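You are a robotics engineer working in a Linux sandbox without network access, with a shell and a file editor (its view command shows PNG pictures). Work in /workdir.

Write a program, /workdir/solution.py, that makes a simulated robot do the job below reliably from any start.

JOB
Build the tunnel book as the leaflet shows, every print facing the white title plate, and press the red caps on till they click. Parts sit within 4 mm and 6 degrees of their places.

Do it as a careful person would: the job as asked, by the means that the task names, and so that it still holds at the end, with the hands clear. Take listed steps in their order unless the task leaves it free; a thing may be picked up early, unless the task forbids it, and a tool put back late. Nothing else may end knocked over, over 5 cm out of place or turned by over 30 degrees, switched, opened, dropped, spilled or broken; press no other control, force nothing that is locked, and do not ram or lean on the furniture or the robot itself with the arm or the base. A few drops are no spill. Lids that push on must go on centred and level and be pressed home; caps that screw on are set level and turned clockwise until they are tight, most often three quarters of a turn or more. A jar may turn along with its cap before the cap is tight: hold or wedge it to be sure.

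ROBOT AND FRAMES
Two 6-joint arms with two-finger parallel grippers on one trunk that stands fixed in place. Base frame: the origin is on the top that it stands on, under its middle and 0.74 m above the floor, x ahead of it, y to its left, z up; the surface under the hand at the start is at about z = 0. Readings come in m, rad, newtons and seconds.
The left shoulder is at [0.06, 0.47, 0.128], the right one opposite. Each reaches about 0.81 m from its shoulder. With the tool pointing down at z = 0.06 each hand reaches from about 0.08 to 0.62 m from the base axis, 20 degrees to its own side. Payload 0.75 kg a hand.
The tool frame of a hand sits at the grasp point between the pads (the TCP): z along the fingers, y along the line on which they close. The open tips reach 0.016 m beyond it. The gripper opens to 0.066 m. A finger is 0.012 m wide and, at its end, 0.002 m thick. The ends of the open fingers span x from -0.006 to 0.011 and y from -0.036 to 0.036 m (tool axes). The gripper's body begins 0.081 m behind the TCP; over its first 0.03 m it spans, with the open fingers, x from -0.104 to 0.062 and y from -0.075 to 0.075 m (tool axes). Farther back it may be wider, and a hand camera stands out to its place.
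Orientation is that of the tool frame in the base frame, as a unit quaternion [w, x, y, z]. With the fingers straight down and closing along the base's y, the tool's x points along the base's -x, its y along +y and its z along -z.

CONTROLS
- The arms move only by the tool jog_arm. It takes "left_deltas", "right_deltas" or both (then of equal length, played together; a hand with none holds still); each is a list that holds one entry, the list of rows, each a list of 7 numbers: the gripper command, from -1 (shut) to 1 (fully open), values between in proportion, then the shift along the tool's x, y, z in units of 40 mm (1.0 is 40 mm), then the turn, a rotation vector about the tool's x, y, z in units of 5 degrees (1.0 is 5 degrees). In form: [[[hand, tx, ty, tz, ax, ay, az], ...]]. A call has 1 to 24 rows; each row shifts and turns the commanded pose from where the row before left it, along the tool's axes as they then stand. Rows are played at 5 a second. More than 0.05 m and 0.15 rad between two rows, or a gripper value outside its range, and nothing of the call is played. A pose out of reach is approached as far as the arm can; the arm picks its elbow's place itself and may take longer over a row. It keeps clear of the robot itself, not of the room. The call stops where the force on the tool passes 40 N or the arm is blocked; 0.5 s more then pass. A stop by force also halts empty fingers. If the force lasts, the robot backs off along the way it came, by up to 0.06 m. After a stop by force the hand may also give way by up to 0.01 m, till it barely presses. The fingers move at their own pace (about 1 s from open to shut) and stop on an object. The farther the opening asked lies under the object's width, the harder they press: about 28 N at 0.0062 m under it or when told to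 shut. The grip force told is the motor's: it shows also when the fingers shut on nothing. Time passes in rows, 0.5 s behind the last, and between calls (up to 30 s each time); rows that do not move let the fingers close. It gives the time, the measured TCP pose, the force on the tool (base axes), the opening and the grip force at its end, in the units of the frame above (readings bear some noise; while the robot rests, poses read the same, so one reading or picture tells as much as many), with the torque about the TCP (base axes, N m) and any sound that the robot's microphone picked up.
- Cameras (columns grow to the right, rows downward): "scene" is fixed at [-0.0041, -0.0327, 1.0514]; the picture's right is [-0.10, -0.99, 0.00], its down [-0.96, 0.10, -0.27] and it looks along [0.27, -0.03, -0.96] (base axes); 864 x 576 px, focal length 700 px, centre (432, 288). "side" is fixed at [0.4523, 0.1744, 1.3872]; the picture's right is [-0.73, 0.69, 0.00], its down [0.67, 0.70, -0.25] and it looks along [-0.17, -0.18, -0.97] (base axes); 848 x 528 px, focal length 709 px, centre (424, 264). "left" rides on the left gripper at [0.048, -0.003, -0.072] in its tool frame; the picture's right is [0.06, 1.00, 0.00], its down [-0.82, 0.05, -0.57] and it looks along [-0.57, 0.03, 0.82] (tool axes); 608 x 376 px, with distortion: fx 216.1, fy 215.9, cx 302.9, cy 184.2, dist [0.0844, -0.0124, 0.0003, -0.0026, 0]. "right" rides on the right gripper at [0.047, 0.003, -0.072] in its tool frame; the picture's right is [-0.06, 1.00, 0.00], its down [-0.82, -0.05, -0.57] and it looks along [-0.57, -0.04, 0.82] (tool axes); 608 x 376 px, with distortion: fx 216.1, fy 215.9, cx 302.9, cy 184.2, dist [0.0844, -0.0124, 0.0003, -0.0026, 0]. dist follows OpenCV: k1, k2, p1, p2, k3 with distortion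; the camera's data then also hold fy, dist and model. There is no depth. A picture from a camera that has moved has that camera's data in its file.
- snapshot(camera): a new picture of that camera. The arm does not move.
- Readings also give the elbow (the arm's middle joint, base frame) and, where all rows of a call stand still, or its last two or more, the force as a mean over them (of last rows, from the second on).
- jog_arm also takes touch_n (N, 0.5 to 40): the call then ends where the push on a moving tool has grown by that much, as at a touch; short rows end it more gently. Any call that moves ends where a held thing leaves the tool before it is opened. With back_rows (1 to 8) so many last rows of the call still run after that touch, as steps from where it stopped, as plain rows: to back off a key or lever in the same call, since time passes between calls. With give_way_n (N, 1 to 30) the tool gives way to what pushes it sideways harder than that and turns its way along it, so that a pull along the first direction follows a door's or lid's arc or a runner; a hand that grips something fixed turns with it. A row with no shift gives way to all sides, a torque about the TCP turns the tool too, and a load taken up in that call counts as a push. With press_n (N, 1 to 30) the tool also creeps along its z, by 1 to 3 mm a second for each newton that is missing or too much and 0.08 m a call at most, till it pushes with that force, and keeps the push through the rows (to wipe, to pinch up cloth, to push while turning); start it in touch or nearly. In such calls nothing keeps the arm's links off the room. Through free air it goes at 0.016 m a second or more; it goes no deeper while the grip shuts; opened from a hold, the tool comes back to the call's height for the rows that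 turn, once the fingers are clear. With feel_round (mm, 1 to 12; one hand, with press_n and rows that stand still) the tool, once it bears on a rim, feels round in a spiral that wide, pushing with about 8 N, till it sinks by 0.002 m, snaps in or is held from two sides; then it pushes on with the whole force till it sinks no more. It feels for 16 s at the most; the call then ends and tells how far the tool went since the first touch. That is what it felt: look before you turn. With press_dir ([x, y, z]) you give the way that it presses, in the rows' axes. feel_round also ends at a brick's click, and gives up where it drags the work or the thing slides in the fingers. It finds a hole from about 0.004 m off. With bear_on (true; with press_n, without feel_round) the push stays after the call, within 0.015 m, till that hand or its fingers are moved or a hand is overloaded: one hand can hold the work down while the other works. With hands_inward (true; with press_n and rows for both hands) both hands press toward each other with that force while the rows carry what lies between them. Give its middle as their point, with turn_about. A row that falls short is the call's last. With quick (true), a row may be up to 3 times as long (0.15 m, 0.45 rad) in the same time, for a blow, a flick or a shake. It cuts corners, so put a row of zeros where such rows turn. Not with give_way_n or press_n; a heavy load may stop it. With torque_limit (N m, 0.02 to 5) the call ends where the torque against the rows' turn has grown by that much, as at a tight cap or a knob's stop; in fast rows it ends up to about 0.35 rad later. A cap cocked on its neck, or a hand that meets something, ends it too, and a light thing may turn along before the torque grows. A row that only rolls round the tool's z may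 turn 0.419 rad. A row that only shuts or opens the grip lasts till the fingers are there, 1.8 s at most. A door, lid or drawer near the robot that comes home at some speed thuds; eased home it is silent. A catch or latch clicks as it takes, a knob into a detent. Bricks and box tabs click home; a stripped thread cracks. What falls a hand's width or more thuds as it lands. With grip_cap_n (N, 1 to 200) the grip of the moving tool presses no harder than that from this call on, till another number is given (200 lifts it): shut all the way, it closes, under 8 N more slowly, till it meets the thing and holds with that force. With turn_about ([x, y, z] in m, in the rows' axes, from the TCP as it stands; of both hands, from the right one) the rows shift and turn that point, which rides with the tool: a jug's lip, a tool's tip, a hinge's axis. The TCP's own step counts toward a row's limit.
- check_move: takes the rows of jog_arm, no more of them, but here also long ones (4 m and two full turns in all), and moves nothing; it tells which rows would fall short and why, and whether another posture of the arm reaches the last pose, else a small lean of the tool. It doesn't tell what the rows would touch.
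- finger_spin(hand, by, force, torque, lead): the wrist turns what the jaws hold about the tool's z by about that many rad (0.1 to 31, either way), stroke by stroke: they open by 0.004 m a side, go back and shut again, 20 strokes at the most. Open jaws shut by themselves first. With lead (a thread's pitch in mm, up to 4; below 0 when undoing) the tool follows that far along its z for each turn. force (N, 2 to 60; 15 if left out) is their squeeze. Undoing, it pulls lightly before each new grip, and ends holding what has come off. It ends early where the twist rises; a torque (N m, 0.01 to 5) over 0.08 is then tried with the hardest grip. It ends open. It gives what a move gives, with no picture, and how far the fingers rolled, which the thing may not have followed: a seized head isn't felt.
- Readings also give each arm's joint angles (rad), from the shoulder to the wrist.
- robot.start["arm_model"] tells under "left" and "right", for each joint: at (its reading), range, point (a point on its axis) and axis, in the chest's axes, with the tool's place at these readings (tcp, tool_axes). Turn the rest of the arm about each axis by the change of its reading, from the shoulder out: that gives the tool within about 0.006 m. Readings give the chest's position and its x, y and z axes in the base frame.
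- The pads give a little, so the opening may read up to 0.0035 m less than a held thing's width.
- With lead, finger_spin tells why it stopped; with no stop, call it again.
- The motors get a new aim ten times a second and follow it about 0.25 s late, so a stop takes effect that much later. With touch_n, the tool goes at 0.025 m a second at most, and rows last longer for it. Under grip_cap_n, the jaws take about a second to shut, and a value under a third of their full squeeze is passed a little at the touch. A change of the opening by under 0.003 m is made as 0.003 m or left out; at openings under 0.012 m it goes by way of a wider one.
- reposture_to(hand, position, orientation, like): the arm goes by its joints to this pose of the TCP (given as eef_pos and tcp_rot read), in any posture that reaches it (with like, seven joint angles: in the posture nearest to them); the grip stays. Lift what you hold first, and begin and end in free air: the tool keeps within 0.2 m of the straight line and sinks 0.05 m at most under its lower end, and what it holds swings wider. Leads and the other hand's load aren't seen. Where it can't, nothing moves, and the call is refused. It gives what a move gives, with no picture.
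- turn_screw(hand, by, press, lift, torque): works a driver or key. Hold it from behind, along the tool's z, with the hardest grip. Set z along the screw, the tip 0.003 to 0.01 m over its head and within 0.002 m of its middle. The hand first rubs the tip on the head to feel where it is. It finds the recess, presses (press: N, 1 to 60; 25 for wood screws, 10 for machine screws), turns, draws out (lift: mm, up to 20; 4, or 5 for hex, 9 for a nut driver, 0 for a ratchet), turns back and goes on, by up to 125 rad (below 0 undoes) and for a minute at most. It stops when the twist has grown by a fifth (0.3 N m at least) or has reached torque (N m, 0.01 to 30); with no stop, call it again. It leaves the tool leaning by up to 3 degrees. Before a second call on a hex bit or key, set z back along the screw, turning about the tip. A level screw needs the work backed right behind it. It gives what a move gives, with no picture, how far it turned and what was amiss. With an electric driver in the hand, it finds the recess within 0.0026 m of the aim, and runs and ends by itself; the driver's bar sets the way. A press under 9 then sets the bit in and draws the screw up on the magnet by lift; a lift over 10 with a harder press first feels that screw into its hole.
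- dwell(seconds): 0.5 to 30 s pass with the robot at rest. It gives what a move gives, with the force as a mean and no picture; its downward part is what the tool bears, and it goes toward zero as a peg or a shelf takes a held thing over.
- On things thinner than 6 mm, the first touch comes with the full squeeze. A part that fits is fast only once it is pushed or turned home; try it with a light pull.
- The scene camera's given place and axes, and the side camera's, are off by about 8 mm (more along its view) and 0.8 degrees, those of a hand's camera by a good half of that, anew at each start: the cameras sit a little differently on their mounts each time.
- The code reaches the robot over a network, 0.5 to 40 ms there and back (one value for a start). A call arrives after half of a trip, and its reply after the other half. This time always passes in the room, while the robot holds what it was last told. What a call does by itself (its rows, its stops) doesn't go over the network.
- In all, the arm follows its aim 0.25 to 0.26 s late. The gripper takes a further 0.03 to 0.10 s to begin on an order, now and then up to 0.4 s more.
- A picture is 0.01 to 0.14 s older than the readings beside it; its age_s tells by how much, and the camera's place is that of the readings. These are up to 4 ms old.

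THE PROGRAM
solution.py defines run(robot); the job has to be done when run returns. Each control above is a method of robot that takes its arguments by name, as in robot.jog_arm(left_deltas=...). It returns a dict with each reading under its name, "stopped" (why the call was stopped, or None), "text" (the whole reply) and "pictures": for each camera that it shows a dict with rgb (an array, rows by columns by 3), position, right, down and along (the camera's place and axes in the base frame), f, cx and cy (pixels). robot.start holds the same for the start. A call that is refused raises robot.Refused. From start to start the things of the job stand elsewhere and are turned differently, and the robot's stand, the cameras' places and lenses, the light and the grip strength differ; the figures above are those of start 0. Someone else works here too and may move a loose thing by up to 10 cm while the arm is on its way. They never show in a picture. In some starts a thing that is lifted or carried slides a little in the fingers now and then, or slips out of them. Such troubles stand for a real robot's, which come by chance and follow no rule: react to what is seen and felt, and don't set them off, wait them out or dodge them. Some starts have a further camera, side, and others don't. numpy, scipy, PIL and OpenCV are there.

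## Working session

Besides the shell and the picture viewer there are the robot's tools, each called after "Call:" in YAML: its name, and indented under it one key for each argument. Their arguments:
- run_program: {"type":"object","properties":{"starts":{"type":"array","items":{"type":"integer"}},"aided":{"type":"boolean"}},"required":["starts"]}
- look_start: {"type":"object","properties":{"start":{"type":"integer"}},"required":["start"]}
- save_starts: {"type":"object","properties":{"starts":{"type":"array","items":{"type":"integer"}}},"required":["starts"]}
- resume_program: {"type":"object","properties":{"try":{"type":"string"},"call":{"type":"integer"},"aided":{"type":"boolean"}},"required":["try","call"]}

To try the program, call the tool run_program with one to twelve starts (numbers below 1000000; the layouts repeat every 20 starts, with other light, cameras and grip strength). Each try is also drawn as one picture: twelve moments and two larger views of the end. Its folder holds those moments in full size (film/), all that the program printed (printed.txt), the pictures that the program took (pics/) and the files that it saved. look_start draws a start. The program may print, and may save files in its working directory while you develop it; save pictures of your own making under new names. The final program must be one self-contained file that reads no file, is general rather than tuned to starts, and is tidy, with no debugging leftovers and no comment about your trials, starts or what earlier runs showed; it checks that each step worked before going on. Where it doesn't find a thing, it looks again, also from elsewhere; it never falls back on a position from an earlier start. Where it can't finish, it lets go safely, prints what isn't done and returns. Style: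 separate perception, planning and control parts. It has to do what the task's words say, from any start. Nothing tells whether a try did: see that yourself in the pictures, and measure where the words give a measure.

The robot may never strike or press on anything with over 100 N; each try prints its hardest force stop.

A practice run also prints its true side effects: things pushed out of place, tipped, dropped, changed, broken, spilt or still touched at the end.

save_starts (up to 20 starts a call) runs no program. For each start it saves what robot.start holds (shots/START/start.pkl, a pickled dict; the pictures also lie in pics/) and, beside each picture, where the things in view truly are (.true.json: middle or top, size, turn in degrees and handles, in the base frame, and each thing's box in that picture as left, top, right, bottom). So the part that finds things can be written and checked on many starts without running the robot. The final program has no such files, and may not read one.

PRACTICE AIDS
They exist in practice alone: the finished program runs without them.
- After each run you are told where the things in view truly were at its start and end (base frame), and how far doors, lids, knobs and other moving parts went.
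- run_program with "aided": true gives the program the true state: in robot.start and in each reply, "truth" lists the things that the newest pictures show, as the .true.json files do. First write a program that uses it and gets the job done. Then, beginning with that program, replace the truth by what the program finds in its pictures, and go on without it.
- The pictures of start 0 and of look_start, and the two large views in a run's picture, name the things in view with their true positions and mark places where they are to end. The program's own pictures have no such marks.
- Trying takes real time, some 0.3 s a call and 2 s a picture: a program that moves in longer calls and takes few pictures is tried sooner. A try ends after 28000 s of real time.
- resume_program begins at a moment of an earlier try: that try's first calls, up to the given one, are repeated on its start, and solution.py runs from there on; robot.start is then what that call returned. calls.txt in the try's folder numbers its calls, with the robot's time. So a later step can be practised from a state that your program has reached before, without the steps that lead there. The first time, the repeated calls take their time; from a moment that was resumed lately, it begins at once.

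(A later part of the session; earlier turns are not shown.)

```bash
cd /workdir && cat src/b_vision.py
```

```text
# ======================================================================================
# Perception: pictures, outlines, and the fit of one to the other
# ======================================================================================

WARMTH, BLUE, RED, REDNESS, ANY = range(5)
Outline = namedtuple("Outline", "points tangents sides channels")
Outline.__doc__ = "Points on edges, with the side on which the named colour channel is higher."
Box = namedtuple("Box", "pose half")


def join(outlines):
    return Outline(*(np.concatenate(field) for field in zip(*outlines)))


def placed(outline, pose):
    return Outline(pose(outline.points), outline.tangents @ pose.R.T, outline.sides @ pose.R.T,
                   outline.channels)


def line(a, b, count, side, channel):
    a, b = np.array(a, float), np.array(b, float)
    points = a + np.outer((np.arange(count) + 0.5) / count, b - a)
    return Outline(points, np.tile(unit(b - a), (count, 1)), np.tile(side, (count, 1)).astype(float),
                   np.full(count, channel))


def arc(centre, radius, count, outward, channel, middle=0.0, span=2 * np.pi):
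    angles = middle + span * ((np.arange(count) + 0.5) / count - 0.5)
    spokes = np.c_[np.cos(angles), np.sin(angles), np.zeros(count)]
    return Outline(centre + radius * spokes, np.cross(Z, spokes), outward * spokes, np.full(count, channel))


def rectangle_sides(low, high):
    """The ends and the outward normal of each side of a rectangle."""
    (x0, y0), (x1, y1) = low[:2], high[:2]
    return [((x0, y0), (x0, y1), -X), ((x1, y0), (x1, y1), X),
            ((x0, y0), (x1, y0), -Y), ((x0, y1), (x1, y1), Y)]


def block_outline(block, eye, spacing, channel):
    """The silhouette of a low block against what it stands on."""
    lines = []
    for a, b, normal in rectangle_sides(*block):
        z = block[0][2] if (eye[:2] - a) @ normal[:2] > 0 else block[1][2]
        count = max(4, int(np.linalg.norm(np.subtract(b, a)) / spacing))
        lines.append(line((*a, z), (*b, z), count, -normal, channel))
    return join(lines)


def cylinder_sides(radius, z0, z1, eye, count, channel):
    """The two silhouette lines of a cylinder about the z axis."""
    bearing = np.arctan2(eye[1], eye[0])
    spread = np.arccos(min(1.0, radius / max(np.hypot(eye[0], eye[1]), 1e-9)))
    spokes = [np.array([np.cos(a), np.sin(a), 0]) for a in (bearing - spread, bearing + spread)]
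    return join([line(radius * s + Z * z0, radius * s + Z * z1, count, -s, channel) for s in spokes])


def silhouette(solid, eye, count, channel):
    """The outline of a convex solid, given by points on it."""
    middle = solid.mean(0)
    ahead = unit(middle - eye)
    right = unit(np.cross(ahead, np.eye(3)[np.abs(ahead).argmin()]))
    rays = solid - eye
    flat = rays @ np.c_[right, np.cross(ahead, right)] / (rays @ ahead)[:, None]
    ring = cv2.convexHull(flat.astype(np.float32), returnPoints=False)[:, 0]
    ring = np.r_[ring, ring[0]]
    lengths = np.r_[0, np.cumsum(np.linalg.norm(np.diff(flat[ring], axis=0), axis=1))]
    marks = (np.arange(count) + 0.5) / count * lengths[-1]
    k = np.searchsorted(lengths, marks) - 1
    a, b = solid[ring[k]], solid[ring[k + 1]]
    points = a + (b - a) * ((marks - lengths[k]) / np.diff(lengths)[k])[:, None]
    return Outline(points, unit(b - a), middle - points, np.full(count, channel))


def revolved(profile):
    """Points on a solid of revolution about the z axis, given by radii and heights."""
    return np.concatenate([arc(Z * height, radius, 40, 1, ANY).points for radius, height in profile])


def corners(low, high):
    return np.stack(np.meshgrid(*zip(low, high), indexing="ij"), -1).reshape(-1, 3)


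def box_between(low, high):
    return Box(Pose(np.add(low, high) / 2), np.subtract(high, low) / 2)


def moved(pose, box):
    return Box(pose @ box.pose, box.half)


def entry(eye, rays, box):
    """At which multiple of each ray from the eye a box is entered; infinity for those that miss it."""
    origin, rays = (eye - box.pose.p) @ box.pose.R, rays @ box.pose.R
    rays = np.where(np.abs(rays) < 1e-9, 1e-9, rays)
    t0, t1 = (-box.half - origin) / rays, (box.half - origin) / rays
    enter, leave = np.minimum(t0, t1).max(-1), np.maximum(t0, t1).min(-1)
    return np.where((enter < leave) & (enter > 0), enter, np.inf)


def hidden(eye, points, boxes):
    """Which points lie behind a box. A box doesn't hide what lies on or in itself."""
    result = np.zeros(len(points), bool)
    for box in boxes:
        result |= (entry(eye, points - eye, box) < 1) & (gaps(points, [box]) > 0.002)
    return result


def gaps(points, boxes):
    """About how far each point lies outside the nearest box."""
    return np.min([(np.abs((points - pose.p) @ pose.R) - half).max(-1) for pose, half in boxes], 0)


class View:
    """A picture with the pose of its camera."""

    def __init__(self, picture, pose):
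        self.pose = pose
        self.rgb = np.asarray(picture["rgb"])
        self.focal = np.array([picture["f"], picture.get("fy", picture["f"])])
        self.centre = np.array([picture["cx"], picture["cy"]])
        self.lens = np.array(picture.get("dist", np.zeros(5)), float)
        self.smooth = cv2.GaussianBlur(self.rgb.astype(np.float32), (0, 0), 0.8)
        self.range = np.zeros(self.rgb.shape[:2], np.float32)
        self.range[4:-4, 4:-4] = 10.0

    def project(self, points):
        local = (np.asarray(points, float) - self.pose.p) @ self.pose.R
        depth = np.maximum(local[..., 2], 1e-3)
        x, y = local[..., 0] / depth, local[..., 1] / depth
        k1, k2, p1, p2, k3 = self.lens
        r2 = np.minimum(x * x + y * y, 4.0)
        gain = 1 + r2 * (k1 + r2 * (k2 + r2 * k3))
        bent = np.stack([x * gain + 2 * p1 * x * y + p2 * (r2 + 2 * x * x),
                         y * gain + p1 * (r2 + 2 * y * y) + 2 * p2 * x * y], -1)
        return bent * self.focal + self.centre

    def rays(self, pixels):
        pixels = np.asarray(pixels, float)
        matrix = np.array([[self.focal[0], 0, self.centre[0]], [0, self.focal[1], self.centre[1]], [0, 0, 1]])
        flat = cv2.undistortPointsIter(pixels.reshape(-1, 1, 2), matrix, self.lens, None, None, (3, 30, 1e-6))
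        flat = flat.reshape(pixels.shape)
        return unit(np.concatenate([flat, np.ones(flat.shape[:-1] + (1,))], -1) @ self.pose.R.T)

    def on_level(self, pixels, z):
        rays = self.rays(pixels)
        return self.pose.p + rays * ((z - self.pose.p[2]) / np.minimum(rays[..., 2], -1e-3))[..., None]

    @staticmethod
    def sample(image, pixels, interpolation=cv2.INTER_LINEAR):
        """The image's values at an array of pixels of any shape."""
        count = pixels.size // 2
        grid = np.resize(np.clip(pixels, -100, 2000).astype(np.float32), (count // 256 + 1, 256, 2))
        values = cv2.remap(image, grid, None, interpolation).reshape(-1, *image.shape[2:])
        return values[:count].reshape(pixels.shape[:-1] + image.shape[2:])

    def colours(self, points):
        return self.sample(self.smooth, self.project(points))

    def depths(self, points):
        return (points - self.pose.p) @ self.pose.R[:, 2]

    def shows(self, points, pixels):
        depths = self.depths(points)
        return (depths > 0.02) & (depths < self.sample(self.range, pixels, cv2.INTER_NEAREST))

    def sees(self, points, boxes=()):
        return self.shows(points, self.project(points)) & ~hidden(self.pose.p, points, boxes)

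    def blank_out(self, solids, margin):
        """Leave out what lies behind these convex sets of points."""
        cover = np.full_like(self.range, 10.0)
        for depth, k in sorted(((float(self.depths(solid).min()), k) for k, solid in enumerate(solids)), reverse=True):
            hull = cv2.convexHull(np.clip(self.project(solids[k]), -3000, 3000).astype(np.int32))
            cv2.fillConvexPoly(cover, hull, depth)
            cv2.polylines(cover, [hull], True, depth, 2 * margin)
        self.range = np.minimum(self.range, cover)

    def normals(self, outline):
        """Where an outline's points fall in the picture, and the normals to their high side."""
        pixels = self.project(outline.points)
        along = unit(self.project(outline.points + 1e-4 * outline.tangents) - pixels)
        normals = along[..., ::-1] * (-1, 1)
        side = ((self.project(outline.points + 1e-4 * outline.sides) - pixels) * normals).sum(-1)
        return pixels, normals * np.where(side < 0, -1, 1)[..., None]

    @staticmethod
    def strength(change, channels):
        """How well a change of colour across an edge suits the edge's channel."""
        red, green, blue = np.moveaxis(change, -1, 0)
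        contrast = np.sqrt((red ** 2 + green ** 2 + blue ** 2) / 3 + (red - blue) ** 2 + (red - green) ** 2)
        return np.choose(channels, [red - blue, blue, red, red - green + 0.5 * np.abs(green), contrast])

    def support(self, outline, shifts, rotations, width):
        """How well the picture bears out an outline at each of many poses, from -1 to 1."""
        points, tangents, sides = (np.einsum("nij,pj->npi", rotations, field) for field in outline[:3])
        points = points + shifts[:, None]
        pixels, normals = self.normals(Outline(points, tangents, sides, None))
        change = self.sample(self.smooth, pixels + width * normals) - self.sample(self.smooth, pixels - width * normals)
        strength = self.strength(change, outline.channels)
        return (strength / (np.abs(strength) + 25) * self.shows(points, pixels)).mean(1)

    def edge_profiles(self, outline, reach):
        """The strength of the expected edge across each outline point, at half-pixel steps."""
        pixels, normals = self.normals(outline)
        offsets = np.arange(-reach - 1, reach + 1.01, 0.5)
        across = pixels[:, None] + offsets[None, :, None] * normals[:, None]
        along = np.c_[-normals[:, 1], normals[:, 0]][:, None]
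        colours = np.mean([self.sample(self.smooth, across + s * along, cv2.INTER_CUBIC) for s in (-0.8, 0, 0.8)], 0)
        return pixels, normals, offsets[1:-1], self.strength(colours[:, 2:] - colours[:, :-2], outline.channels[:, None])

    def match(self, outline, reach, boxes=()):
        """The outline points that have an edge within reach: points, edge pixels, normals, number tried."""
        shown = self.sees(outline.points, boxes)
        outline = Outline(*(field[shown] for field in outline))
        if not shown.any():
            return outline.points, np.zeros((0, 2)), np.zeros((0, 2)), 0
        pixels, normals, offsets, strength = self.edge_profiles(outline, reach)
        before, here, after = strength[:, :-2], strength[:, 1:-1], strength[:, 2:]
        peaks = np.where((here >= before) & (here > after), here, 0)
        rows = np.arange(len(peaks))
        best = np.argmax(peaks * np.exp(-0.5 * (offsets[1:-1] / reach) ** 2), 1)
        a, b, c = before[rows, best], here[rows, best], after[rows, best]
        shift = offsets[1:-1][best] + 0.25 * (a - c) / np.minimum(a - 2 * b + c, -1e-6)
        found = peaks[rows, best] > 3.0
        return outline.points[found], (pixels + shift[:, None] * normals)[found], normals[found], len(rows)

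    def misfit(self, points, edges, normals, pivot):
        """How far the edges lie from the points (px), and how a nudge of the points moves them."""
        pixels = self.project(points)
        slope = np.stack([((self.project(points + 1e-5 * axis) - pixels) * normals).sum(1) / 1e-5
                          for axis in np.eye(3)], 1)
        return ((edges - pixels) * normals).sum(1), np.c_[slope, np.cross(points - pivot, slope)]


Fit = namedtuple("Fit", "pose information agreeing tried")
EDGE_NOISE = 0.6


def edge_equations(misses, slopes, reach):
    weights = 1 / (1 + (misses / (0.22 * reach)) ** 2) / EDGE_NOISE ** 2
    return slopes.T @ (slopes * weights[:, None]), slopes.T @ (weights * misses)


def fit_camera(view, outline_from, boxes, prior, reaches):
    """Move a view's camera so that a known outline lies on the picture's edges."""
    start = view.pose
    for reach in reaches:
        points, edges, normals, tried = view.match(outline_from(view.pose.p), reach, boxes)
        for _ in range(3):
            misses, slopes = view.misfit(points, edges, normals, view.pose.p)
            information, pull = edge_equations(misses, -slopes, reach)
            view.pose = view.pose.nudged(np.linalg.solve(information + prior, pull + prior @ view.pose.step_to(start)))
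    return Fit(view.pose, information, int((np.abs(misses) < 0.8).sum()), tried)


def fit_thing(views, outline_from, start, boxes, prior, reaches, pivot=None):
    """Move a thing so that its outline lies on the edges of one or more pictures.

    The prior tells how far the thing may shift and turn about the pivot, a point of the kit frame.
    """
    first = pose = Pose(start.p if pivot is None else pivot)
    thing = first.inverse() @ start
    for reach in reaches:
        matches = [view.match(placed(outline_from((pose @ thing).inverse()(view.pose.p)), pose @ thing), reach, boxes)
                   for view in views]
        own = [pose.inverse()(match[0]) for match in matches]
        for _ in range(3):
            terms = [view.misfit(pose(points), match[1], match[2], pose.p)
                     for view, points, match in zip(views, own, matches)]
            misses, slopes = (np.concatenate(field) for field in zip(*terms))
            information, pull = edge_equations(misses, slopes, reach)
            pose = pose.nudged(np.linalg.solve(information + prior, pull + prior @ pose.step_to(first)))
    return Fit(pose @ thing, information, int((np.abs(misses) < 0.8).sum()), sum(match[3] for match in matches))


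def search_thing(views, outline_from, start, frame, steps, count=3, width=1.5):
    """The best of many poses of a thing, each a step of shifts along and turns about a frame's axes."""
    turns = Rotation.from_rotvec(steps[:, 3:] @ frame.R.T).as_matrix()
    shifts, rotations = frame.p + steps[:, :3] @ frame.R.T + turns @ (start.p - frame.p), turns @ start.R
    scores = np.zeros(len(steps))
    for view in views:
        outline = outline_from(start.inverse()(view.pose.p))
        for part in np.array_split(np.arange(len(steps)), len(steps) // 2000 + 1):
            scores[part] += view.support(outline, shifts[part], rotations[part], width)
    return [Pose(shifts[k], rotations[k]) for k in np.argsort(-scores)[:count]]


def sweep(reaches, paces):
    """A grid of steps that go so far either way in each of the six coordinates."""
    axes = [np.arange(-count, count + 1) * pace for pace, count in zip(paces, np.round(np.divide(reaches, paces)))]
    return np.stack(np.meshgrid(*axes, indexing="ij"), -1).reshape(-1, 6)


def level_sweep(reach, pace):
    return sweep((reach, reach, 0, 0, 0, 0), [pace] * 6)


def scatter(spreads, count):
    """Random steps with these spreads in the six coordinates."""
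    return np.random.default_rng(0).normal(size=(count, 6)) * spreads


def trust(shifts, turns, axes=np.eye(3)):
    """The information matrix of a pose known to within these shifts and turns along the given axes."""
    frame = np.kron(np.eye(2), axes)
    return frame @ np.diag(1 / np.r_[np.broadcast_to(shifts, 3), np.broadcast_to(turns, 3)] ** 2) @ frame.T


# --------------------------------------------------------------------------------------
# The kit's fixtures, and the calibration of an arm against them
# --------------------------------------------------------------------------------------

def fixture_outline(eye, slots=(), holes=HOLES):
    """The edges of base, holder, rack and board as seen from a place, with the empty slots and holes."""
    parts = [block_outline(HOLDER, eye, 0.015, WARMTH), block_outline(RACK, eye, 0.015, WARMTH)]
    parts += [arc(np.r_[hole, BASE_Z], HOLE_RADIUS, 14, 1, WARMTH) for hole in holes]
    parts += [line((*a, BASE_Z), (*b, BASE_Z), 5, -normal, BLUE) for a, b, normal in rectangle_sides(*PLATE)]
    parts += [line((*a, FLOOR_Z), (*b, FLOOR_Z), 30, normal, ANY) for a, b, normal in rectangle_sides(*BOARD)]
    for rim, top in zip(rectangle_sides(*FENCE), rectangle_sides(*BASE)):
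        slopes = [((a - eye[:2]) @ normal[:2]) / (eye[2] - z) for (a, _, normal), z in ((rim, FENCE[1][2]), (top, BASE_Z))]
        (a, b, normal), z = (rim, FLOOR_Z) if slopes[0] < 0 else (rim, FENCE[1][2]) if slopes[0] > slopes[1] else (top, BASE_Z)
        parts.append(line((*a, z), (*b, z), 14, -normal, WARMTH))
    for x in slots:
        for s in (-1, 1):
            lip = np.array([x + s * SLOT_HALF[0], 0, BASE_Z - SLOT_CHAMFER])
            parts.append(line(lip - 0.052 * Y, lip + 0.052 * Y, 8, s * X, WARMTH))
    return join(parts)


def search_kit(view):
    """Where the kit stands in the frame of a view that looks down on it, to a few millimetres."""
    cell, size = 0.003, 360
    axis = (np.arange(size) - size // 2) * cell
    middle = view.on_level(view.centre, 0.033)
    grid = np.stack(np.broadcast_arrays(middle[0] + axis[:, None], middle[1] + axis[None], 0.033), -1)
    pixels = view.project(grid)
    colours = view.sample(view.smooth, pixels)
    shown = cv2.erode(view.shows(grid, pixels).astype(np.uint8), np.ones((5, 5), np.uint8))
    warmth = cv2.GaussianBlur((colours[..., 0] - colours[..., 2]) / (colours.sum(-1) + 60), (0, 0), 1.3)
    slope = np.stack(np.gradient(warmth), -1) * shown[..., None]
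    slope = (slope / (np.linalg.norm(slope, axis=-1, keepdims=True) + 0.012)).astype(np.float32)
    outline = join([block_outline(block, Z, 0.004, WARMTH) for block in (FENCE, HOLDER, RACK)]
                   + [arc(np.r_[hole, 0], HOLE_RADIUS, 14, 1, WARMTH) for hole in HOLES])
    half, best = 120, (-1.0, None)
    for yaw in np.radians(np.arange(-24, 24.1, 2)):
        for scale in (0.95, 1.0, 1.05):
            turned = placed(outline, Pose(R=turn(Z * yaw)))
            cells = np.round(turned.points[:, :2] * scale / cell).astype(int) + half
            stencil = np.zeros((2 * half + 1, 2 * half + 1, 2), np.float32)
            stencil[cells[:, 0], cells[:, 1]] = turned.sides[:, :2]
            score = cv2.matchTemplate(slope, stencil, cv2.TM_CCORR)
            i, j = np.unravel_index(score.argmax(), score.shape)
            if score[i, j] > best[0]:
                best = score[i, j], Pose(grid[i + half, j + half] * (1, 1, 0), turn(Z * yaw))
    return best[1]


class Calibration:
    """Where an arm's tool and camera truly are in the kit frame, given its motors' readings.

    The unknowns are the kit's place and turn, the joints' offsets, the sag of shoulder and
    elbow, and the error of the camera's mount.
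    """

    KIT, OFFSETS, SAG, MOUNT = slice(0, 6), slice(6, 12), slice(12, 14), slice(14, 20)
    SPREAD = np.r_[0.04, 0.04, 0.002, 0.002, 0.002, 0.05, 0.001, [0.03] * 5, 0.004, 0.004, [0.006] * 3, [0.008] * 3]
    UNMODELLED = np.diag(np.r_[[0.0003] * 3, [0.0015] * 3] ** 2)

    def __init__(self, chain, mount):
        self.chain, self.mount = chain, mount
        self.restart(Pose())

    def restart(self, kit):
        self.expected = np.zeros(20)
        self.expected[self.KIT] = Pose().step_to(kit)
        self.expected[self.SAG] = -0.002, 0.010
        self.values = self.expected.copy()
        self.covariance = np.diag(self.SPREAD ** 2)
        self.sightings = []

    def bend(self, q, values):
        """How far the links stand from the motors' angles."""
        bend = values[self.OFFSETS].copy()
        bend[1:3] += values[self.SAG] * (np.sin(q[1] + 0.2), np.sin(q[1] + q[2]))
        return bend

    def kit(self):
        return Pose().nudged(self.values[self.KIT])

    def tool(self, q, values=None):
        values = self.values if values is None else values
        return Pose().nudged(values[self.KIT]).inverse() @ self.chain.pose(q + self.bend(q, values))

    def camera(self, q, values=None):
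        values = self.values if values is None else values
        return self.tool(q, values) @ self.mount.nudged(values[self.MOUNT])

    def solve(self, tool, seed=None):
        """The motor angles that truly bring the tool to a pose, or None."""
        target = self.kit() @ tool
        seed = self.chain.usual_posture(target) if seed is None else seed
        links = self.chain.solve(target, seed + self.bend(seed, self.values))
        if links is None:
            return None
        q = links - self.bend(links - self.bend(links, self.values), self.values)
        return q if self.chain.allows(q) else None

    def slopes(self, q):
        camera = self.camera(q)
        return np.stack([camera.step_to(self.camera(q, self.values + 1e-4 * e)) / 1e-4 for e in np.eye(20)], 1)

    def camera_doubt(self, q):
        """The covariance of the camera's predicted pose."""
        slopes = self.slopes(q)
        return slopes @ self.covariance @ slopes.T + self.UNMODELLED

    def add(self, q, fit):
        """Take in a camera pose that was measured against the kit."""
        doubt = np.linalg.inv(fit.information + trust(0.05, 0.2)) + self.UNMODELLED
        self.sightings.append((q, fit.pose, np.linalg.inv(doubt), self.slopes(q)))
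        if len(self.sightings) < 8:
            self.sightings = [(q, pose, weight, self.slopes(q)) for q, pose, weight, _ in self.sightings]
        for _ in range(2):
            information = np.diag(1 / self.SPREAD ** 2)
            pull = information @ (self.expected - self.values)
            for q, pose, weight, slopes in self.sightings:
                miss = self.camera(q).step_to(pose)
                weight = weight / (1 + miss @ weight @ miss / 25) if len(self.sightings) > 4 else weight
                information += slopes.T @ weight @ slopes
                pull += slopes.T @ weight @ miss
            self.covariance = np.linalg.inv(information)
            self.values = self.values + self.covariance @ pull
```

```bash
cd /workdir && cat dev/build.sh dev/z_dev.py dev/x_drop.py dev/d.sh dev/ck.py dev/ed.py dev/sum.sh dev/f.sh
```

```text
#!/bin/bash
# usage: [RESUME=runs/x/ck_y.pkl] build.sh files...
cd /workdir; cat "$@" dev/z_dev.py > solution.py
if [ -n "$RESUME" ]; then echo "RESUME = '/workdir/$RESUME'" >> solution.py; else echo "RESUME = None" >> solution.py; fi
python3 -c "import ast;ast.parse(open('solution.py').read())"


# ---------------------------------------------------------------- development wrapper
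import pickle, time, sys, traceback, io, os
class Recorder:
    def __init__(s, robot):
        s._r = robot; s.start = robot.start; s.Refused = robot.Refused; s.log = []; s.base = 0; s.time = 0.0
    def __getattr__(s, name):
        def call(**kw):
            try: out = getattr(s._r, name)(**kw)
            except s.Refused as e:
                s.log.append(dict(name=name, kw=kw, refused=str(e))); raise
            keep = dict(out); keep['pictures'] = {c: {k: v for k, v in p.items() if k != 'rgb'} for c, p in out.get('pictures', {}).items()}
            s.log.append(dict(name=name, kw=kw, out=keep)); s.time = out.get('time', s.time)
            for c, p in out.get('pictures', {}).items():
                os.makedirs('im', exist_ok=True); cv2.imwrite('im/%04d.png' % ncall(), np.asarray(p['rgb'])[..., ::-1])
            return out
        return call
    def save(s):
        pickle.dump(dict(start=s.start, log=s.log, base=s.base), open('log.pkl', 'wb'))
_LOG = []; _REC = [None]; _VIEWS = {}
def ncall(): return _REC[0].base + len(_REC[0].log)
def dbg(*a):
    _LOG.append(f'[{ncall()} {_REC[0].time:.0f}s] ' + ' '.join(np.array2string(x, precision=1, suppress_small=True, max_line_width=250) if isinstance(x, np.ndarray) else f'{x:.2f}' if isinstance(x, float) else str(x) for x in a))
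def keep(view, **more):
    _VIEWS[ncall()] = dict(p=view.pose.p, R=view.pose.R, focal=view.focal, centre=view.centre, lens=view.lens, **{k: (v.p, v.R) if isinstance(v, Pose) else v for k, v in more.items()})
class _P(pickle.Pickler):
    def persistent_id(s, o):
        if isinstance(o, Recorder): return 'robot'
        if isinstance(o, type) and globals().get(o.__name__) is o and o.__module__ == __name__: return 'class ' + o.__name__
class _U(pickle.Unpickler):
    def persistent_load(s, k): return _REC[0] if k == 'robot' else globals()[k[6:]]
def checkpoint(name, obj):
    dbg('CHECKPOINT', name, ncall())
    with open(f'ck_{name}.pkl', 'wb') as f: _P(f).dump((ncall(), obj))
def fixup(B):
    B.world.__dict__.setdefault("losses", [])
    for p in B.world.parts: p.__dict__.setdefault("snapped", False); p.__dict__.setdefault("pressed", p.snapped)
    for a in B.world.arms: a.__dict__.setdefault("work", None)
def restore():
    with open(RESUME, 'rb') as f: _REC[0].base, obj = _U(f).load()
    fixup(obj); return obj
_inner = run
def run(robot):
    r = Recorder(robot); _REC[0] = r
    try: _inner(r)
    except BaseException:
        dbg(traceback.format_exc()); print("EXC")
    finally:
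        r.save(); open('dbg.txt', 'w').write('\n'.join(_LOG) + '\n'); pickle.dump(_VIEWS, open('views.pkl', 'wb'))

# ---- test only: let the load go at chosen shares of its way to the seat
_go = Workshop.go
def go(self, arm, goal):
    if DROPS and arm.load and arm.load.kind == DROP_KIND and abs(goal.p[0]) < 0.13 and abs(goal.p[1]) < 0.13 and goal.p[2] > 0.08:
        path = self.way(arm, goal)
        if path:
            share = DROPS.pop(0); far = [np.linalg.norm((arm.calibration.tool(q).p - goal.p)[:2]) for q in path]
            k = len(path) - 1 if share >= 1 else next(k for k, d in enumerate(far) if d <= (1 - share) * far[0])
            arm.follow(path[:k + 1])
            if share > 1: arm.slide(goal.shifted(-0.013 * Z))
            dbg('DROP', share, arm.tool.p * 1e3)
            arm.set_opening(arm.opening + 0.006); arm.set_opening(0); arm.play([arm.aim] * 3)
            dbg('FELL', [(t['centre'], t.get('tilt'), t.get('yaw')) for t in _REC[0].log[-1]['out'].get('truth', []) if DROP_KIND in t['name']])
            raise Trouble('test drop')
    _go(self, arm, goal)
Workshop.go = go
#!/bin/bash
# d.sh STOP checkpoint kind "[shares]" [attempts]
cd /workdir; dev/j.sh $1 $2; cat dev/x_drop.py >> solution.py; echo "DROP_KIND, DROPS = '$3', $4; Builder.ATTEMPTS = len(DROPS) + ${5:-2}" >> solution.py
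exec(open('/workdir/dev/lib.py').read())
for _f in ('e_control','f_job'):
    exec(compile(open(f'/workdir/src/{_f}.py').read(), _f, 'exec'))
def dbg(*a): print(*a)
def keep(*a,**k): pass
class _U(pickle.Unpickler):
    def persistent_load(s,k): return None if k=='robot' else globals()[k[6:]]
def load(run,name):
    run=sorted(glob.glob(f"/workdir/runs/{run}*"),key=len)[0]
    return _U(open(f'{run}/ck_{name}.pkl','rb')).load()[1]
def show(run,ns,cols=2,scale=1.5,crop=None,out='a',gamma=0.8):
    ims=[]
    for n in ns:
        v=kept(run,n); c=Canvas(v,scale,crop,gamma)
        if 'part' in v.more:
            P=v.more['part']; c.dots(P(OUTLINES[v.more['kind']](P.inverse()(v.pose.p)).points),r=1 if scale>2 else 0)
        ims.append(c.im)
    mont(ims,cols,f'/workdir/v/{out}.png',1.0,ns)
def origin(k):
    k%=20
    return np.array([0.335-0.05*(k in (4,10,14,16)), -0.03+(-0.05 if k in (2,15) else 0 if k in (0,10,19) else 0.05),0])
_L={}
def truth(run,n,name):
    run=sorted(glob.glob(f"/workdir/runs/{run}*"),key=len)[0]
    if run not in _L: _L[run]=pickle.load(open(run+'/log.pkl','rb'))
    d=_L[run]; k=int(run.split('start')[1])
    return [(np.round((np.array(t['centre'])-origin(k))*1e3).astype(int).tolist(),t.get('tilt',0),t.get('yaw')) for t in d['log'][n-1-d['base']]['out'].get('truth',[]) if name in t['name']]
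def reply(run,n):
    truth(run,n,'x'); d=_L[sorted(glob.glob(f"/workdir/runs/{run}*"),key=len)[0]]; return d['log'][n-1-d['base']]['out']
def trace(run,ck,side,lo,hi,name,sel=slice(None)):
    a=getattr(load(run,ck),side); a.work=None
    for n in range(lo,hi+1):
        r=reply(run,n)
        if side+'_joint angles' in r:
            a.read(r); print(n,r['time'],np.round(a.tool.p*1e3,1),a.tool.R[:,2],r[side+'_opening'],r[side+'_ft_force'],*re.findall("heard: .*",r['text']),truth(run,n,name)[sel])
def masks(run,lo,hi,kind='rail',ck=None,cols=3,scale=1.0):
    run=sorted(glob.glob(f"/workdir/runs/{run}*"),key=len)[0].split('/')[-1]
    ns=[n for n in pickle.load(open(f'/workdir/runs/{run}/views.pkl','rb')) if lo<=n<=hi]; ims=[]
    boxes=[box_between(*b) for b in (FENCE,BASE,HOLDER,RACK)]+[FINISHED_BOOK]
    for n in ns:
        v=kept(run,n); m=coloured(v,kind,boxes); c=Canvas(v,1.0,None,0.8)
        e=cv2.morphologyEx(m,cv2.MORPH_GRADIENT,np.ones((2,2),np.uint8))>0; c.im[e]=(255,0,255)
        if 'part' in v.more:
            P=v.more['part']; c.dots(P(OUTLINES[v.more['kind']](P.inverse()(v.pose.p)).points),r=1)
        ims.append(c.im)
    mont(ims,cols,'/workdir/v/a.png',scale,ns)
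def edit(f,*pairs):
    f='/workdir/src/'+f+'.py'; s=open(f).read()
    for a,b in pairs:
        if isinstance(a,tuple):
            i=s.index(a[0]); j=s.index(a[1],i) if a[1] else len(s); s=s[:i]+b+s[j:]
        else:
            assert s.count(a)==1,(f,a,s.count(a)); s=s.replace(a,b)
    open(f,'w').write(s)
#!/bin/bash
# summary of the last N runs
cd /workdir; for d in $(ls -d runs/* | tail -${1:-1}); do echo "== $d $(grep -c STEP $d/dbg.txt) steps; last: $(grep STEP $d/dbg.txt | tail -1) | $(tail -n 3 $d/printed.txt | head -c 150 | tr '\n' ' ')"; grep -E "TROUBLE|LOST|Error|refused|felt" $d/dbg.txt | cut -c1-130 | head -${2:-8}; done
#!/bin/bash
# f.sh run from to [exclude-regex]
awk -v a=$2 -v b=$3 '{n=substr($1,2)+0} n>=a && n<=b' /workdir/runs/$1/dbg.txt | grep -v -E "CHECKPOINT| base |${4:-zzz}" | sed -E 's/  */ /g; s/^\[([0-9]+) [0-9]+s\]/\1/' | awk '/ (tap|down) \[[^ ]* ?[^ ]+ [^ ]+ [^ ]+ ?\]/{sub(/^[0-9]+ (tap|down) /,""); printf "%s ",$0; t=1; next} {if(t)print ""; t=0; print}' | cut -c1-220
```

```bash
cd /workdir && cat src/d_plan.py
```

```text
# ======================================================================================
# Planning: the hand's shape, what stands in its way, and paths between poses
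# ======================================================================================

OPEN, NEARLY_SHUT, TIP = 0.066, 0.003, 0.016
HAND_BLOCKS = [((-0.030, -0.075, -0.105), (0.030, 0.075, -0.075)), ((-0.030, -0.030, -0.230), (0.030, 0.030, -0.105)),
               ((0.030, -0.014, -0.095), (0.062, 0.014, -0.062)), ((-0.108, -0.024, -0.137), (-0.030, 0.024, -0.096))]
FINGER_SECTIONS = [(TIP, -0.006, 0.006, 0.002), (-0.05, -0.007, 0.028, 0.020), (-0.075, -0.008, 0.020, 0.025)]
LINK_RADIUS = 0.035
LEAFLET = moved(Pose((0.21, 0, 0), turn(0.5 * Y)), box_between((0, -0.22, 0), (0.15, 0.22, 0.33)))
WALLS = [((-1.0, -0.7, 0), (1.0, -0.6, 1.5)), ((0.37, -1.0, 0), (0.5, 1.0, 1.5))]
TRUNK = [((-0.052, -0.052, 0), (0.052, 0.052, 0.05)), ((-0.05, -0.042, 0), (0.042, 0.042, 0.11)),
         ((-0.15, -0.03, 0), (0.03, 0.03, 1.1)), ((-0.02, 0.40, 0), (0.13, 0.54, 0.2)), ((-0.02, -0.54, 0), (0.13, -0.40, 0.2))]


def lattice(low, high, spacing):
    """Points on the faces of a block."""
    axes = [np.linspace(a, b, int(np.ceil((b - a) / spacing)) + 1) for a, b in zip(low, high)]
    points = np.stack(np.meshgrid(*axes, indexing="ij"), -1).reshape(-1, 3)
    return points[((points == low) | (points == high)).any(1)]


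def finger_points():
    """Points on the finger of the +y side, when shut; its sections give z, both ends in x, and the thickness."""
    depths, *sizes = np.array(FINGER_SECTIONS[::-1]).T
    sections = [(z, *(np.interp(z, depths, size) for size in sizes)) for z in np.arange(TIP, depths[0], -0.006)]
    return np.array([(x, y, z) for z, back, front, thickness in sections
                     for x in np.linspace(back, front, 5) for y in (0, thickness)])


FINGER, HAND = finger_points(), np.concatenate([lattice(*block, 0.013) for block in HAND_BLOCKS])


def fingers(opening):
    return [(FINGER + Y * opening / 2) * (1, side, 1) for side in (-1, 1)]


def hand_points(opening):
    return np.concatenate(fingers(opening) + [HAND])


def link_boxes(calibration, q):
    """The upper arm and the forearm."""
    joints = calibration.kit().inverse()(calibration.chain.frames(q)[1][[1, 2, 4]])
    boxes = []
    for a, b in zip(joints, joints[1:]):
        along = unit(b - a)
        across = unit(np.cross(Z, along))
        half = np.array([np.linalg.norm(b - a) / 2, 0, 0]) + LINK_RADIUS
        boxes.append(Box(Pose((a + b) / 2, np.c_[along, across, np.cross(along, across)]), half))
    return boxes


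def arm_boxes(calibration, q):
    blocks = HAND_BLOCKS + [((-0.028, -0.055, -0.075), (0.028, 0.055, TIP))]
    return link_boxes(calibration, q) + [moved(calibration.tool(q), box_between(*block)) for block in blocks]


def gap(points, boxes, limit=0.05):
    """The least distance from any of the points to any of the boxes, up to a limit."""
    least = limit
    for pose, half in boxes:
        beyond = np.abs((points - pose.p) @ pose.R) - half
        farthest = np.maximum(np.maximum(beyond[:, 0], beyond[:, 1]), beyond[:, 2])
        near = farthest < least
        if near.any():
            least = min(least, (np.linalg.norm(np.maximum(beyond[near], 0), axis=1) + np.minimum(farthest[near], 0)).min())
    return least


def joint_line(q0, q1, pace=0.08):
    count = int(np.abs((q1 - q0) / (1, 1, 1, 1.6, 1.6, 1.6)).max() / pace) + 1
    return [q0 + (q1 - q0) * k / count for k in range(1, count + 1)]


def tool_line(calibration, q, goal, pace=0.025):
    """Joint angles along a straight move of the tool, or None."""
    start = calibration.tool(q)
    step = start.step_to(goal)
    count = int(max(np.linalg.norm(step[:3]), 0.25 * np.linalg.norm(step[3:])) / pace) + 1
    path = []
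    for k in range(1, count + 1):
        before, q = q, calibration.solve(start.nudged(step * k / count), q)
        if q is None or np.abs(q - before).max() > 1:
            return None
        path.append(q)
    return path


class Part:
    """A piece of the kit, and where it was last seen."""

    def __init__(self, kind, pose, name=None):
        self.kind, self.pose, self.name = kind, pose, name or kind
        self.built = self.snapped = self.pressed = False

    def box(self):
        return moved(self.pose, box_between(*BLOCKS[self.kind]))

    def middle(self):
        return self.box().pose.p

    def points(self):
        return lattice(*BLOCKS[self.kind], 0.01)


class World:
    """What stands where, as boxes in the kit frame, and in which poses the arms have failed at the step in hand."""

    def __init__(self, arms):
        self.arms = arms
        self.setbacks, self.losses = [], []
        self.parts = [Part("card", Pose((x, RACK_Y, FLOOR_Z))) for x in RACK_X]
        self.parts += [Part("pillar", Pose((x, HOLDER_Y, FLOOR_Z))) for x in np.roll(HOLDER_X, -1)]

    def other(self, arm):
        return self.arms[arm is self.arms[0]]

    def nearest_arm(self, place):
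        return self.arms[int(place[1] < 0)]

    def caution(self, arm, tool):
        """A factor that is less than 1 for a tool pose like those that have failed."""
        steps = [tool.step_to(failed) / np.repeat((0.03, 0.5), 3) for each, failed in self.setbacks if each is arm]
        return np.prod([1 - 0.35 * np.exp(-step @ step) for step in steps])

    def lose(self, part):
        """Forget a part, but for the place near which it has to be sought."""
        self.parts.remove(part)
        self.losses.append(part.middle())

    def of_kind(self, kind, built):
        return [part for part in self.parts if part.kind == kind and part.built == built]

    def standing(self, arm, *without):
        """The fixtures, the walls, the trunk and the parts that no hand holds."""
        absent = without + tuple(arm.load for arm in self.arms)
        tops = [box_between((*low[:2], high[2] - 0.0002), high) for low, high in (BASE, HOLDER, RACK)]
        return ([box_between(*block) for block in (FENCE, BASE, HOLDER, RACK, *WALLS)] + tops + [LEAFLET]
                + [moved(arm.calibration.kit().inverse(), box_between(*block)) for block in TRUNK]
                + [part.box() for part in self.parts if part not in absent])

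    def around(self, arm, *without):
        """All that may be in the way of an arm or its camera, but for board and table."""
        other = self.other(arm)
        return self.standing(arm, *without) + arm_boxes(other.calibration, other.q)

    def empty(self, kind, places):
        """Those slots (x) or holes (x, y) of the base in which no part stands."""
        taken = [part.pose.p for part in self.of_kind(kind, True)]
        return [place for place in places if all(np.abs(p[:np.size(place)] - place).max() > 0.01 for p in taken)]


SUNK_FLOORS = [moved(Pose(-0.004 * Z), box) for box in FLOORS]
FINISHED_BOOK = box_between((-0.086, -0.084, 0), (0.086, 0.084, CAP_Z + CAP_HEIGHT))


class Room:
    """The free room of one arm with what it carries, among a set of obstacles."""

    LINK = lattice((-1, -1, -1), (1, 1, 1), 0.7)

    def __init__(self, calibration, points, obstacles):
        self.calibration, self.points, self.obstacles = calibration, points, obstacles + FLOORS

    def clearances(self, q):
        """How far hand, load and forearm are from each obstacle."""
        forearm = link_boxes(self.calibration, q)[1]
        points = np.r_[self.calibration.tool(q)(self.points), forearm.pose(self.LINK * forearm.half)]
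        return np.array([gap(points, [box], 0.025) for box in self.obstacles])

    def clearance(self, q):
        return self.clearances(q).min()

    def free(self, path, least):
        """Whether all postures of a path keep their distances."""
        return all((self.clearances(q) >= least).all() for q in path)

    def open_between(self, a, b, least):
        return self.free(joint_line(a, b, 0.035), least)

    def raised(self, q, lift):
        """A path up by so much, drawn in towards the shoulder if the arm's reach needs it."""
        tool = self.calibration.tool(q)
        inward = unit((self.calibration.kit().inverse()(self.calibration.chain.points[0]) - tool.p) * (1, 1, 0))
        for back in (0, 0.4, 0.8):
            path = tool_line(self.calibration, q, tool.shifted(lift * (Z + back * inward))) if lift else [q]
            if path:
                return path
        return None

    def over_the_top(self, start, goal, least):
        """The lowest way up, across and down, as three legs; or None."""
        heights = [self.calibration.tool(q).p[2] for q in (start, goal)]
        for level in (0, 0.08, 0.13, 0.18, 0.215, 0.25, 0.29, 0.34):
            up, down = (self.raised(q, max(0, level - height)) for q, height in zip((start, goal), heights))
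            if not (up and down and self.free(up + down, np.minimum(least, 0.6 * max(least.min(), 0.003)))):
                continue
            aloft = np.minimum(self.clearances(up[-1]), self.clearances(down[-1])) - 0.002
            if (aloft > np.where(least > 0, 0.01 if level else 0.018, least - 0.002)).all():
                if self.open_between(up[-1], down[-1], np.minimum(0.02, aloft)):
                    return [up, joint_line(up[-1], down[-1]), down[-2::-1] + [goal]]
        return None

    def detour(self, start, goal, least):
        """A way by random postures, grown from both ends until they meet; or None."""
        chance = np.random.default_rng(0)
        trees = [[[start]], [[goal]]]
        for count in range(800):
            tree, far = trees[count % 2], trees[1 - count % 2]
            route = tree[chance.integers(len(tree))]
            q = route[-1] + chance.normal(size=6) * chance.choice((0.05, 0.15, 0.3))
            tool = self.calibration.tool(q)
            if not (self.calibration.chain.allows(q) and tool.p[2] < 0.4 and tool.R[2, 2] < -0.5
                    and self.free([q], least + 0.003) and self.open_between(route[-1], q, least)):
                continue
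            tree.append(route + [q])
            nearest = min(far, key=lambda other: np.abs(other[-1] - q).sum())
            if self.open_between(q, nearest[-1], least):
                stops = (tree[-1] + nearest[::-1])[::1 - 2 * (count % 2)]
                legs = []
                while len(stops) > 1:
                    k = max(k for k in range(1, len(stops)) if k == 1 or self.open_between(stops[0], stops[k], least))
                    legs.append(joint_line(stops[0], stops[k], 0.04))
                    stops = stops[k:]
                return legs
        return None

    def path(self, start, goal):
        """Joint angles from one posture to another, with a halt at each corner; or None.

        The way may come close only to those obstacles that are close at one of its ends.
        """
        least = np.minimum(0.013, np.minimum(self.clearances(start), self.clearances(goal))) - 0.001
        legs = (self.over_the_top(start, goal, least) or self.detour(start, goal, least)
                or self.detour(start, goal, np.minimum(least, 0.004)))
        return legs and [q for leg in legs for q in leg + leg[-1:] * (len(leg) > 1)]


def upward(tool):
    """The way up that keeps each finger in its own plane."""
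    return unit(Z - tool.R[2, 1] * tool.R[:, 1])


def ease(arm, tool, opening, obstacles, rise=0.04):
    """How comfortably an arm holds its tool at a pose and rises from it: 1 at best, 0 where it can't."""
    upright = (-tool.R[2, 2] - 0.5) / 0.2
    if upright < 0.1:
        return 0.0
    q = arm.calibration.solve(tool)
    top = q if q is None else arm.calibration.solve(tool.shifted(rise * Z), q)
    if top is None or abs(top[5] - q[5]) > 1:
        return 0.0
    tips = tool(np.concatenate(fingers(opening)))
    if gap(tips, FLOORS) < 0.0005:
        return 0.0
    tips = np.concatenate([tips + lift * rise * upward(tool) for lift in (0, 0.5, 1)])
    body = Room(arm.calibration, HAND, obstacles)
    return max(0.0, min(1.0, gap(tips, obstacles + SUNK_FLOORS) / 0.0055, min(body.clearance(q), body.clearance(top)) / 0.016,
                        upright, (top[2] - 0.2) / 0.35, (3.1 - abs(q[5])) / 0.25, min(map(arm.chain.leeway, (q, top))) / 0.2))


def viewpoints(arm, part, azimuths, obstacles):
    """Tool poses from which the camera looks down on a part, above the fingers in its picture; the best first."""
    found, target, everything = [], part.middle(), obstacles + [part.box()]
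    distance = 0.12 if part.kind == "cap" else 0.14
    for farther, lean in [(farther, lean) for farther in (0, 0.04, 0.09) for lean in (10, 25, 40)]:
        for azimuth in azimuths:
            axes = leaning(azimuth, lean)
            sight = axes @ arm.calibration.mount.R @ unit((0, -0.47, 1))
            eye = target - (distance + farther) * sight
            tool = Pose(eye - axes @ arm.calibration.mount.p, axes)
            if not hidden(eye, target[None], obstacles)[0] and (part.kind != "pillar" or abs(sight @ part.pose.R[:, 2]) < 0.96):
                if ease(arm, tool, OPEN, everything, 0) > 0.9 and gap(tool(hand_points(OPEN)), everything + FLOORS) > 0.012:
                    roll = abs(arm.calibration.solve(tool)[5] - arm.q[5])
                    askew = abs(heading(azimuth) @ part.pose.R[:, 0]) * (part.kind == "rail")
                    found.append((25 * farther + lean / 15 + 0.2 * roll + 3 * askew, tool))
        if len(found) > 3:
            break
    return [tool for _, tool in sorted(found, key=lambda option: option[0])]


def fingertip(arm, point, obstacles, way=np.zeros(3)):
    """The easiest pose in which the nearly shut fingers stand on a point and can draw it along a way; with its ease."""
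    options = []
    for lean in (0, 15, 30):
        for axes in (leaning(azimuth, lean) for azimuth in range(0, 360, 20)):
            tool = Pose(point - axes @ (0.004 * -np.sign(lean), 0, TIP), axes)
            value = min(ease(arm, pose, NEARLY_SHUT, obstacles, 0.025) for pose in (tool, tool.shifted(way)))
            roll = abs(arm.calibration.solve(tool)[5] - arm.q[5]) if value else 0
            options.append((min(value, 0.7) - 0.01 * lean - 0.02 * roll, value, tool))
    return max(options, key=lambda option: option[0])[1:]


def hovers(arm, point, axes, offset):
    """Poses of the load from which a point shows beside it, at about an offset in its axes.

    For each distance there is a choice of poses, in which the hand leans ever farther out to reach.
    """
    across = unit(np.cross(point - arm.shoulder, Z))
    leans = [turn(across * angle) @ axes for angle in np.radians((0, 12, 24))]
    return [[Pose(point - leaned @ (np.array(offset) * (farther, farther, 1)), leaned) for leaned in leans]
            for farther in (1.0, 1.25, 0.85)]


# --------------------------------------------------------------------------------------
# Grasps, and transfers of the loose parts
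# --------------------------------------------------------------------------------------

WIDTHS = {"card": 2 * CARD_HALF[0], "pillar": 2 * PILLAR_RADIUS, "rail": 2 * RAIL_HALF[1], "cap": 2 * CAP_RADIUS}
OPENINGS = {"card": 0.020, "pillar": 0.032, "rail": 0.044, "cap": 0.030}
RISES = {"card": 0.04, "pillar": 0.10, "rail": 0.04, "cap": 0.04}
SPINS = {kind: [Pose(R=turn(Z * angle)) for angle in np.radians(np.arange(0, 360, pace))]
         for kind, pace in (("pillar", 15), ("rail", 180), ("cap", 20))}
Transfer = namedtuple("Transfer", "ease arm part grasp source place")


def tip_grasp(lean, along=0.0, spare=0.002):
    """The tool's pose on a low part that it holds by its fingertips, which end just above the part's bottom."""
    axes = leaning(0, lean)
    height = spare + 0.004 * abs(axes[2, 2]) + 0.006 * abs(axes[2, 0]) if abs(lean) < 45 else 0.008
    return Pose((along, 0, height) - axes[:, 2] * (TIP - 0.004), axes)


def stem_grasp(lean, depth):
    """The tool's pose low on a pillar, whose axis passes so far beyond the TCP; the camera sees the foot from the side."""
    axes = leaning(0, -lean)
    return Pose(0.038 * Z - depth * axes[:, 2], axes)


def drag_direction(arm, place, tilt, obstacles):
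    """The way in which to tilt and drag a pillar at its hole: as nearly round the shoulder as there is room for."""
    radial = unit((place.p - arm.shoulder) * (1, 1, 0))
    points = arm.shape()
    points = points[(place @ arm.held.inverse())(points)[:, 2] > place.p[2] + 0.02]

    def room(angle):
        tilted = Pose((*place.p[:2], BASE_Z), turn(np.cross(Z, turn(Z * angle) @ radial) * tilt) @ place.R)
        tool = tilted @ arm.held.inverse()
        q = arm.calibration.solve(tool, arm.q)
        return -1 if q is None else min(0.006, Room(arm.calibration, points, obstacles).clearance(q)) - 0.003 * abs(np.cos(angle))

    return turn(Z * max(np.radians((90, -90, 65, -65, 115, -115)), key=room)) @ radial


FITTING_GRASPS = {"pillar": [stem_grasp(35, 0.006)], "rail": [tip_grasp(lean) for lean in (0, 15, 30)],
                  "cap": [tip_grasp(lean, spare=0.003) for lean in (0, 15, 25, 35)]}
CARRYING_GRASPS = {"pillar": FITTING_GRASPS["pillar"] + [stem_grasp(lean, 0.014) for lean in (45, -45, 90)],
                   "rail": [tip_grasp(lean, along, spare) for spare in (0.002, 0.004) for along in (0, 0.025, -0.025)
                            for lean in (0, 15, 30, -15)],
                   "cap": [tip_grasp(lean) for lean in (0, 20, 35, -20, 50, -50, 60, 140, -140, 90, 70, 110, 180)]}


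class Mover:
    """Works out how a loose part gets to its seat: at once, or by way of a place on the table in front of the board."""

    GOOD, FAIR = 0.85, 0.3

    def __init__(self, world, part):
        self.world, self.part, self.kind = world, part, part.kind
        self.known = {}

    def best(self, arm, grasp, poses, extra=()):
        """The easiest of some poses of the part for a grasp, with its ease."""
        key = (arm.side, id(grasp), len(extra), np.array([np.c_[pose.R, pose.p] for pose in poses]).tobytes())
            bearers = self.world.of_kind("pillar", True) + self.world.of_kind("rail", True) if poses[0].p[2] > RAIL_Z + 0.004 else []
            obstacles = self.world.standing(arm, self.part, *bearers) + list(extra)
            level = [pose for pose in poses if self.kind == "rail" or abs(pose.R[2, 1]) < 0.1]
            eases = [ease(arm, pose @ grasp, OPENINGS[self.kind], obstacles, RISES[self.kind])
                     * self.world.caution(arm, pose @ grasp) for pose in level]
            rolls = [abs(arm.calibration.solve(pose @ grasp)[5]) if value else 0 for pose, value in zip(level, eases)]
            slants = [abs(np.sin(2 * np.arccos(np.clip(pose.R[2, 2], -1, 1)))) for pose in level]
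            choice = np.argmax(eases - 0.01 * np.array(rolls) - 0.3 * np.array(slants)) if level else None
            self.known[key] = (eases[choice], level[choice]) if level else (0.0, None)

    def transfer(self, grasps, source, places, extra=(), arms=None):
        """The first good transfer by either arm from a pose to one of the places, else the best that is fair."""
        fair = []
        for grasp in grasps:
            for arm in sorted(arms or self.world.arms, key=lambda arm: np.linalg.norm(arm.shoulder - places[0].p)):
                taking, spun = self.best(arm, grasp, [source @ spin for spin in SPINS[self.kind]], extra)
                if taking >= self.FAIR:
                    giving, place = self.best(arm, grasp, places)
                    fair.append(Transfer(min(taking, giving), arm, self.part, grasp, spun, place))
                    if fair[-1].ease >= self.GOOD:
                        return fair[-1]
        return max((transfer for transfer in fair if transfer.ease >= self.FAIR), key=lambda t: t.ease, default=None)

    def direct(self, source, seat, extra=()):
        """A transfer to a seat, by the steadier hand there: that of the seat's own side."""
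        if source.R[2, 2] < 0.998:
            return None
        places = [seat @ spin for spin in SPINS[self.kind]]
        return self.transfer(FITTING_GRASPS[self.kind], source, places, extra, [self.world.nearest_arm(seat.p)])

    def spots(self):
        """Free places for the part on the table in front of the board."""
        arm = self.world.arms[0]
        obstacles = self.world.standing(arm, self.part) + [box_between(*BOARD)]
        middle = arm.calibration.kit().inverse().p[1]
        if self.kind == "rail":
            spots = [Pose((x, middle + y, 0), turn(Z * np.pi / 2)) for y in (0.03, 0.06, 0, 0.09, -0.04, -0.08, -0.15)
                     for x in (-0.185, -0.2, -0.175)]
        else:
            spots = [Pose((x, middle + y, 0)) for y in (-0.13, -0.17, 0.15, 0.19, 0.11, -0.09, -0.05, 0.05, 0, -0.21)
                     for x in (-0.185, -0.225)]
        return [spot for spot in spots if gap(spot(self.part.points()), obstacles) > 0.017]

    def settings(self, rest):
        """Poses in which to let go of the part so that it comes to rest as given."""
        tilts = np.radians((0, 10, -10, 18, -18) if self.kind == "cap" else (0,))
        return [(rest @ spin @ Pose(R=turn(Y * tilt))).shifted(Z * (0.0005 + 0.01 * abs(tilt)))
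                for tilt in tilts for spin in SPINS[self.kind]]

    def deposit(self, arm, preferred):
        """A pose in which an arm can put down the part as it sits in its hand: a preferred one, or any on the table."""
        grasp, choices = arm.held.inverse(), [[pose] for pose in preferred]
        choices += [self.settings(spot) for spot in self.spots()]
        if self.kind == "cap":
            choices += [self.settings(resting(self.kind, spot.p, heading(azimuth))) for spot in self.spots()[:3]
                        for azimuth in range(0, 360, 45)]
        options = (self.best(arm, grasp, poses) for poses in choices)
        return next((pose for value, pose in options if value >= 0.5 * self.FAIR), None)

    def relay(self, seat):
        """A transfer that brings the part nearer to a pose from which it can be fitted; or None."""
        grasps, source = CARRYING_GRASPS[self.kind], self.part.pose
        spots = [spot for spot in self.spots() if np.linalg.norm(spot.p - source.p) > 0.01 or source.R[2, 2] < 0.9]
        for least in (self.GOOD, self.FAIR):
            for spot in spots:
                there = self.transfer(grasps, source, self.settings(spot))
                onward = there and self.direct(spot, seat)
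                if onward and onward.ease >= least:
                    return there
        if source.R[2, 2] > 0.9 or self.kind == "rail":
            return next(filter(None, (self.transfer(grasps, source, self.settings(spot)) for spot in spots)), None)
        for spot in spots:
            for azimuth in range(0, 360, 45):
                lying = resting(self.kind, spot.p, heading(azimuth))
                there = self.transfer(grasps, source, self.settings(lying))
                onward = there and self.transfer(grasps, lying, self.settings(spot))
                if onward and onward.ease >= self.GOOD:
                    return there
        return None

    def pull(self):
        """How a fingertip on its top can draw the part to where it has more room: arm, tool pose and way; or None."""
        middle, points = self.part.middle(), self.part.pose(self.part.points())
        top = middle + Z * (1 - entry(middle + Z, -Z, self.part.box()))
        obstacles = self.world.standing(self.world.arms[0], self.part)
        walls = obstacles + [box_between(*BOARD)] * int(middle[2] < FLOOR_Z)
        front = unit(np.array([-0.15, -0.1, middle[2]]) - middle)

        def room(way):
            return sum(gap(points + share * way, walls, 0.02) for share in (0.3, 1)) + 0.2 * way @ front

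        for way in sorted((0.03 * heading(azimuth) for azimuth in range(0, 360, 30)), key=room, reverse=True)[:4]:
            for arm in sorted(self.world.arms, key=lambda arm: np.linalg.norm(arm.shoulder - middle)):
                value, tool = fingertip(arm, top, self.world.standing(arm, self.part), way)
                if value > 0.5 * self.FAIR:
                    return arm, tool, way
        return None
```

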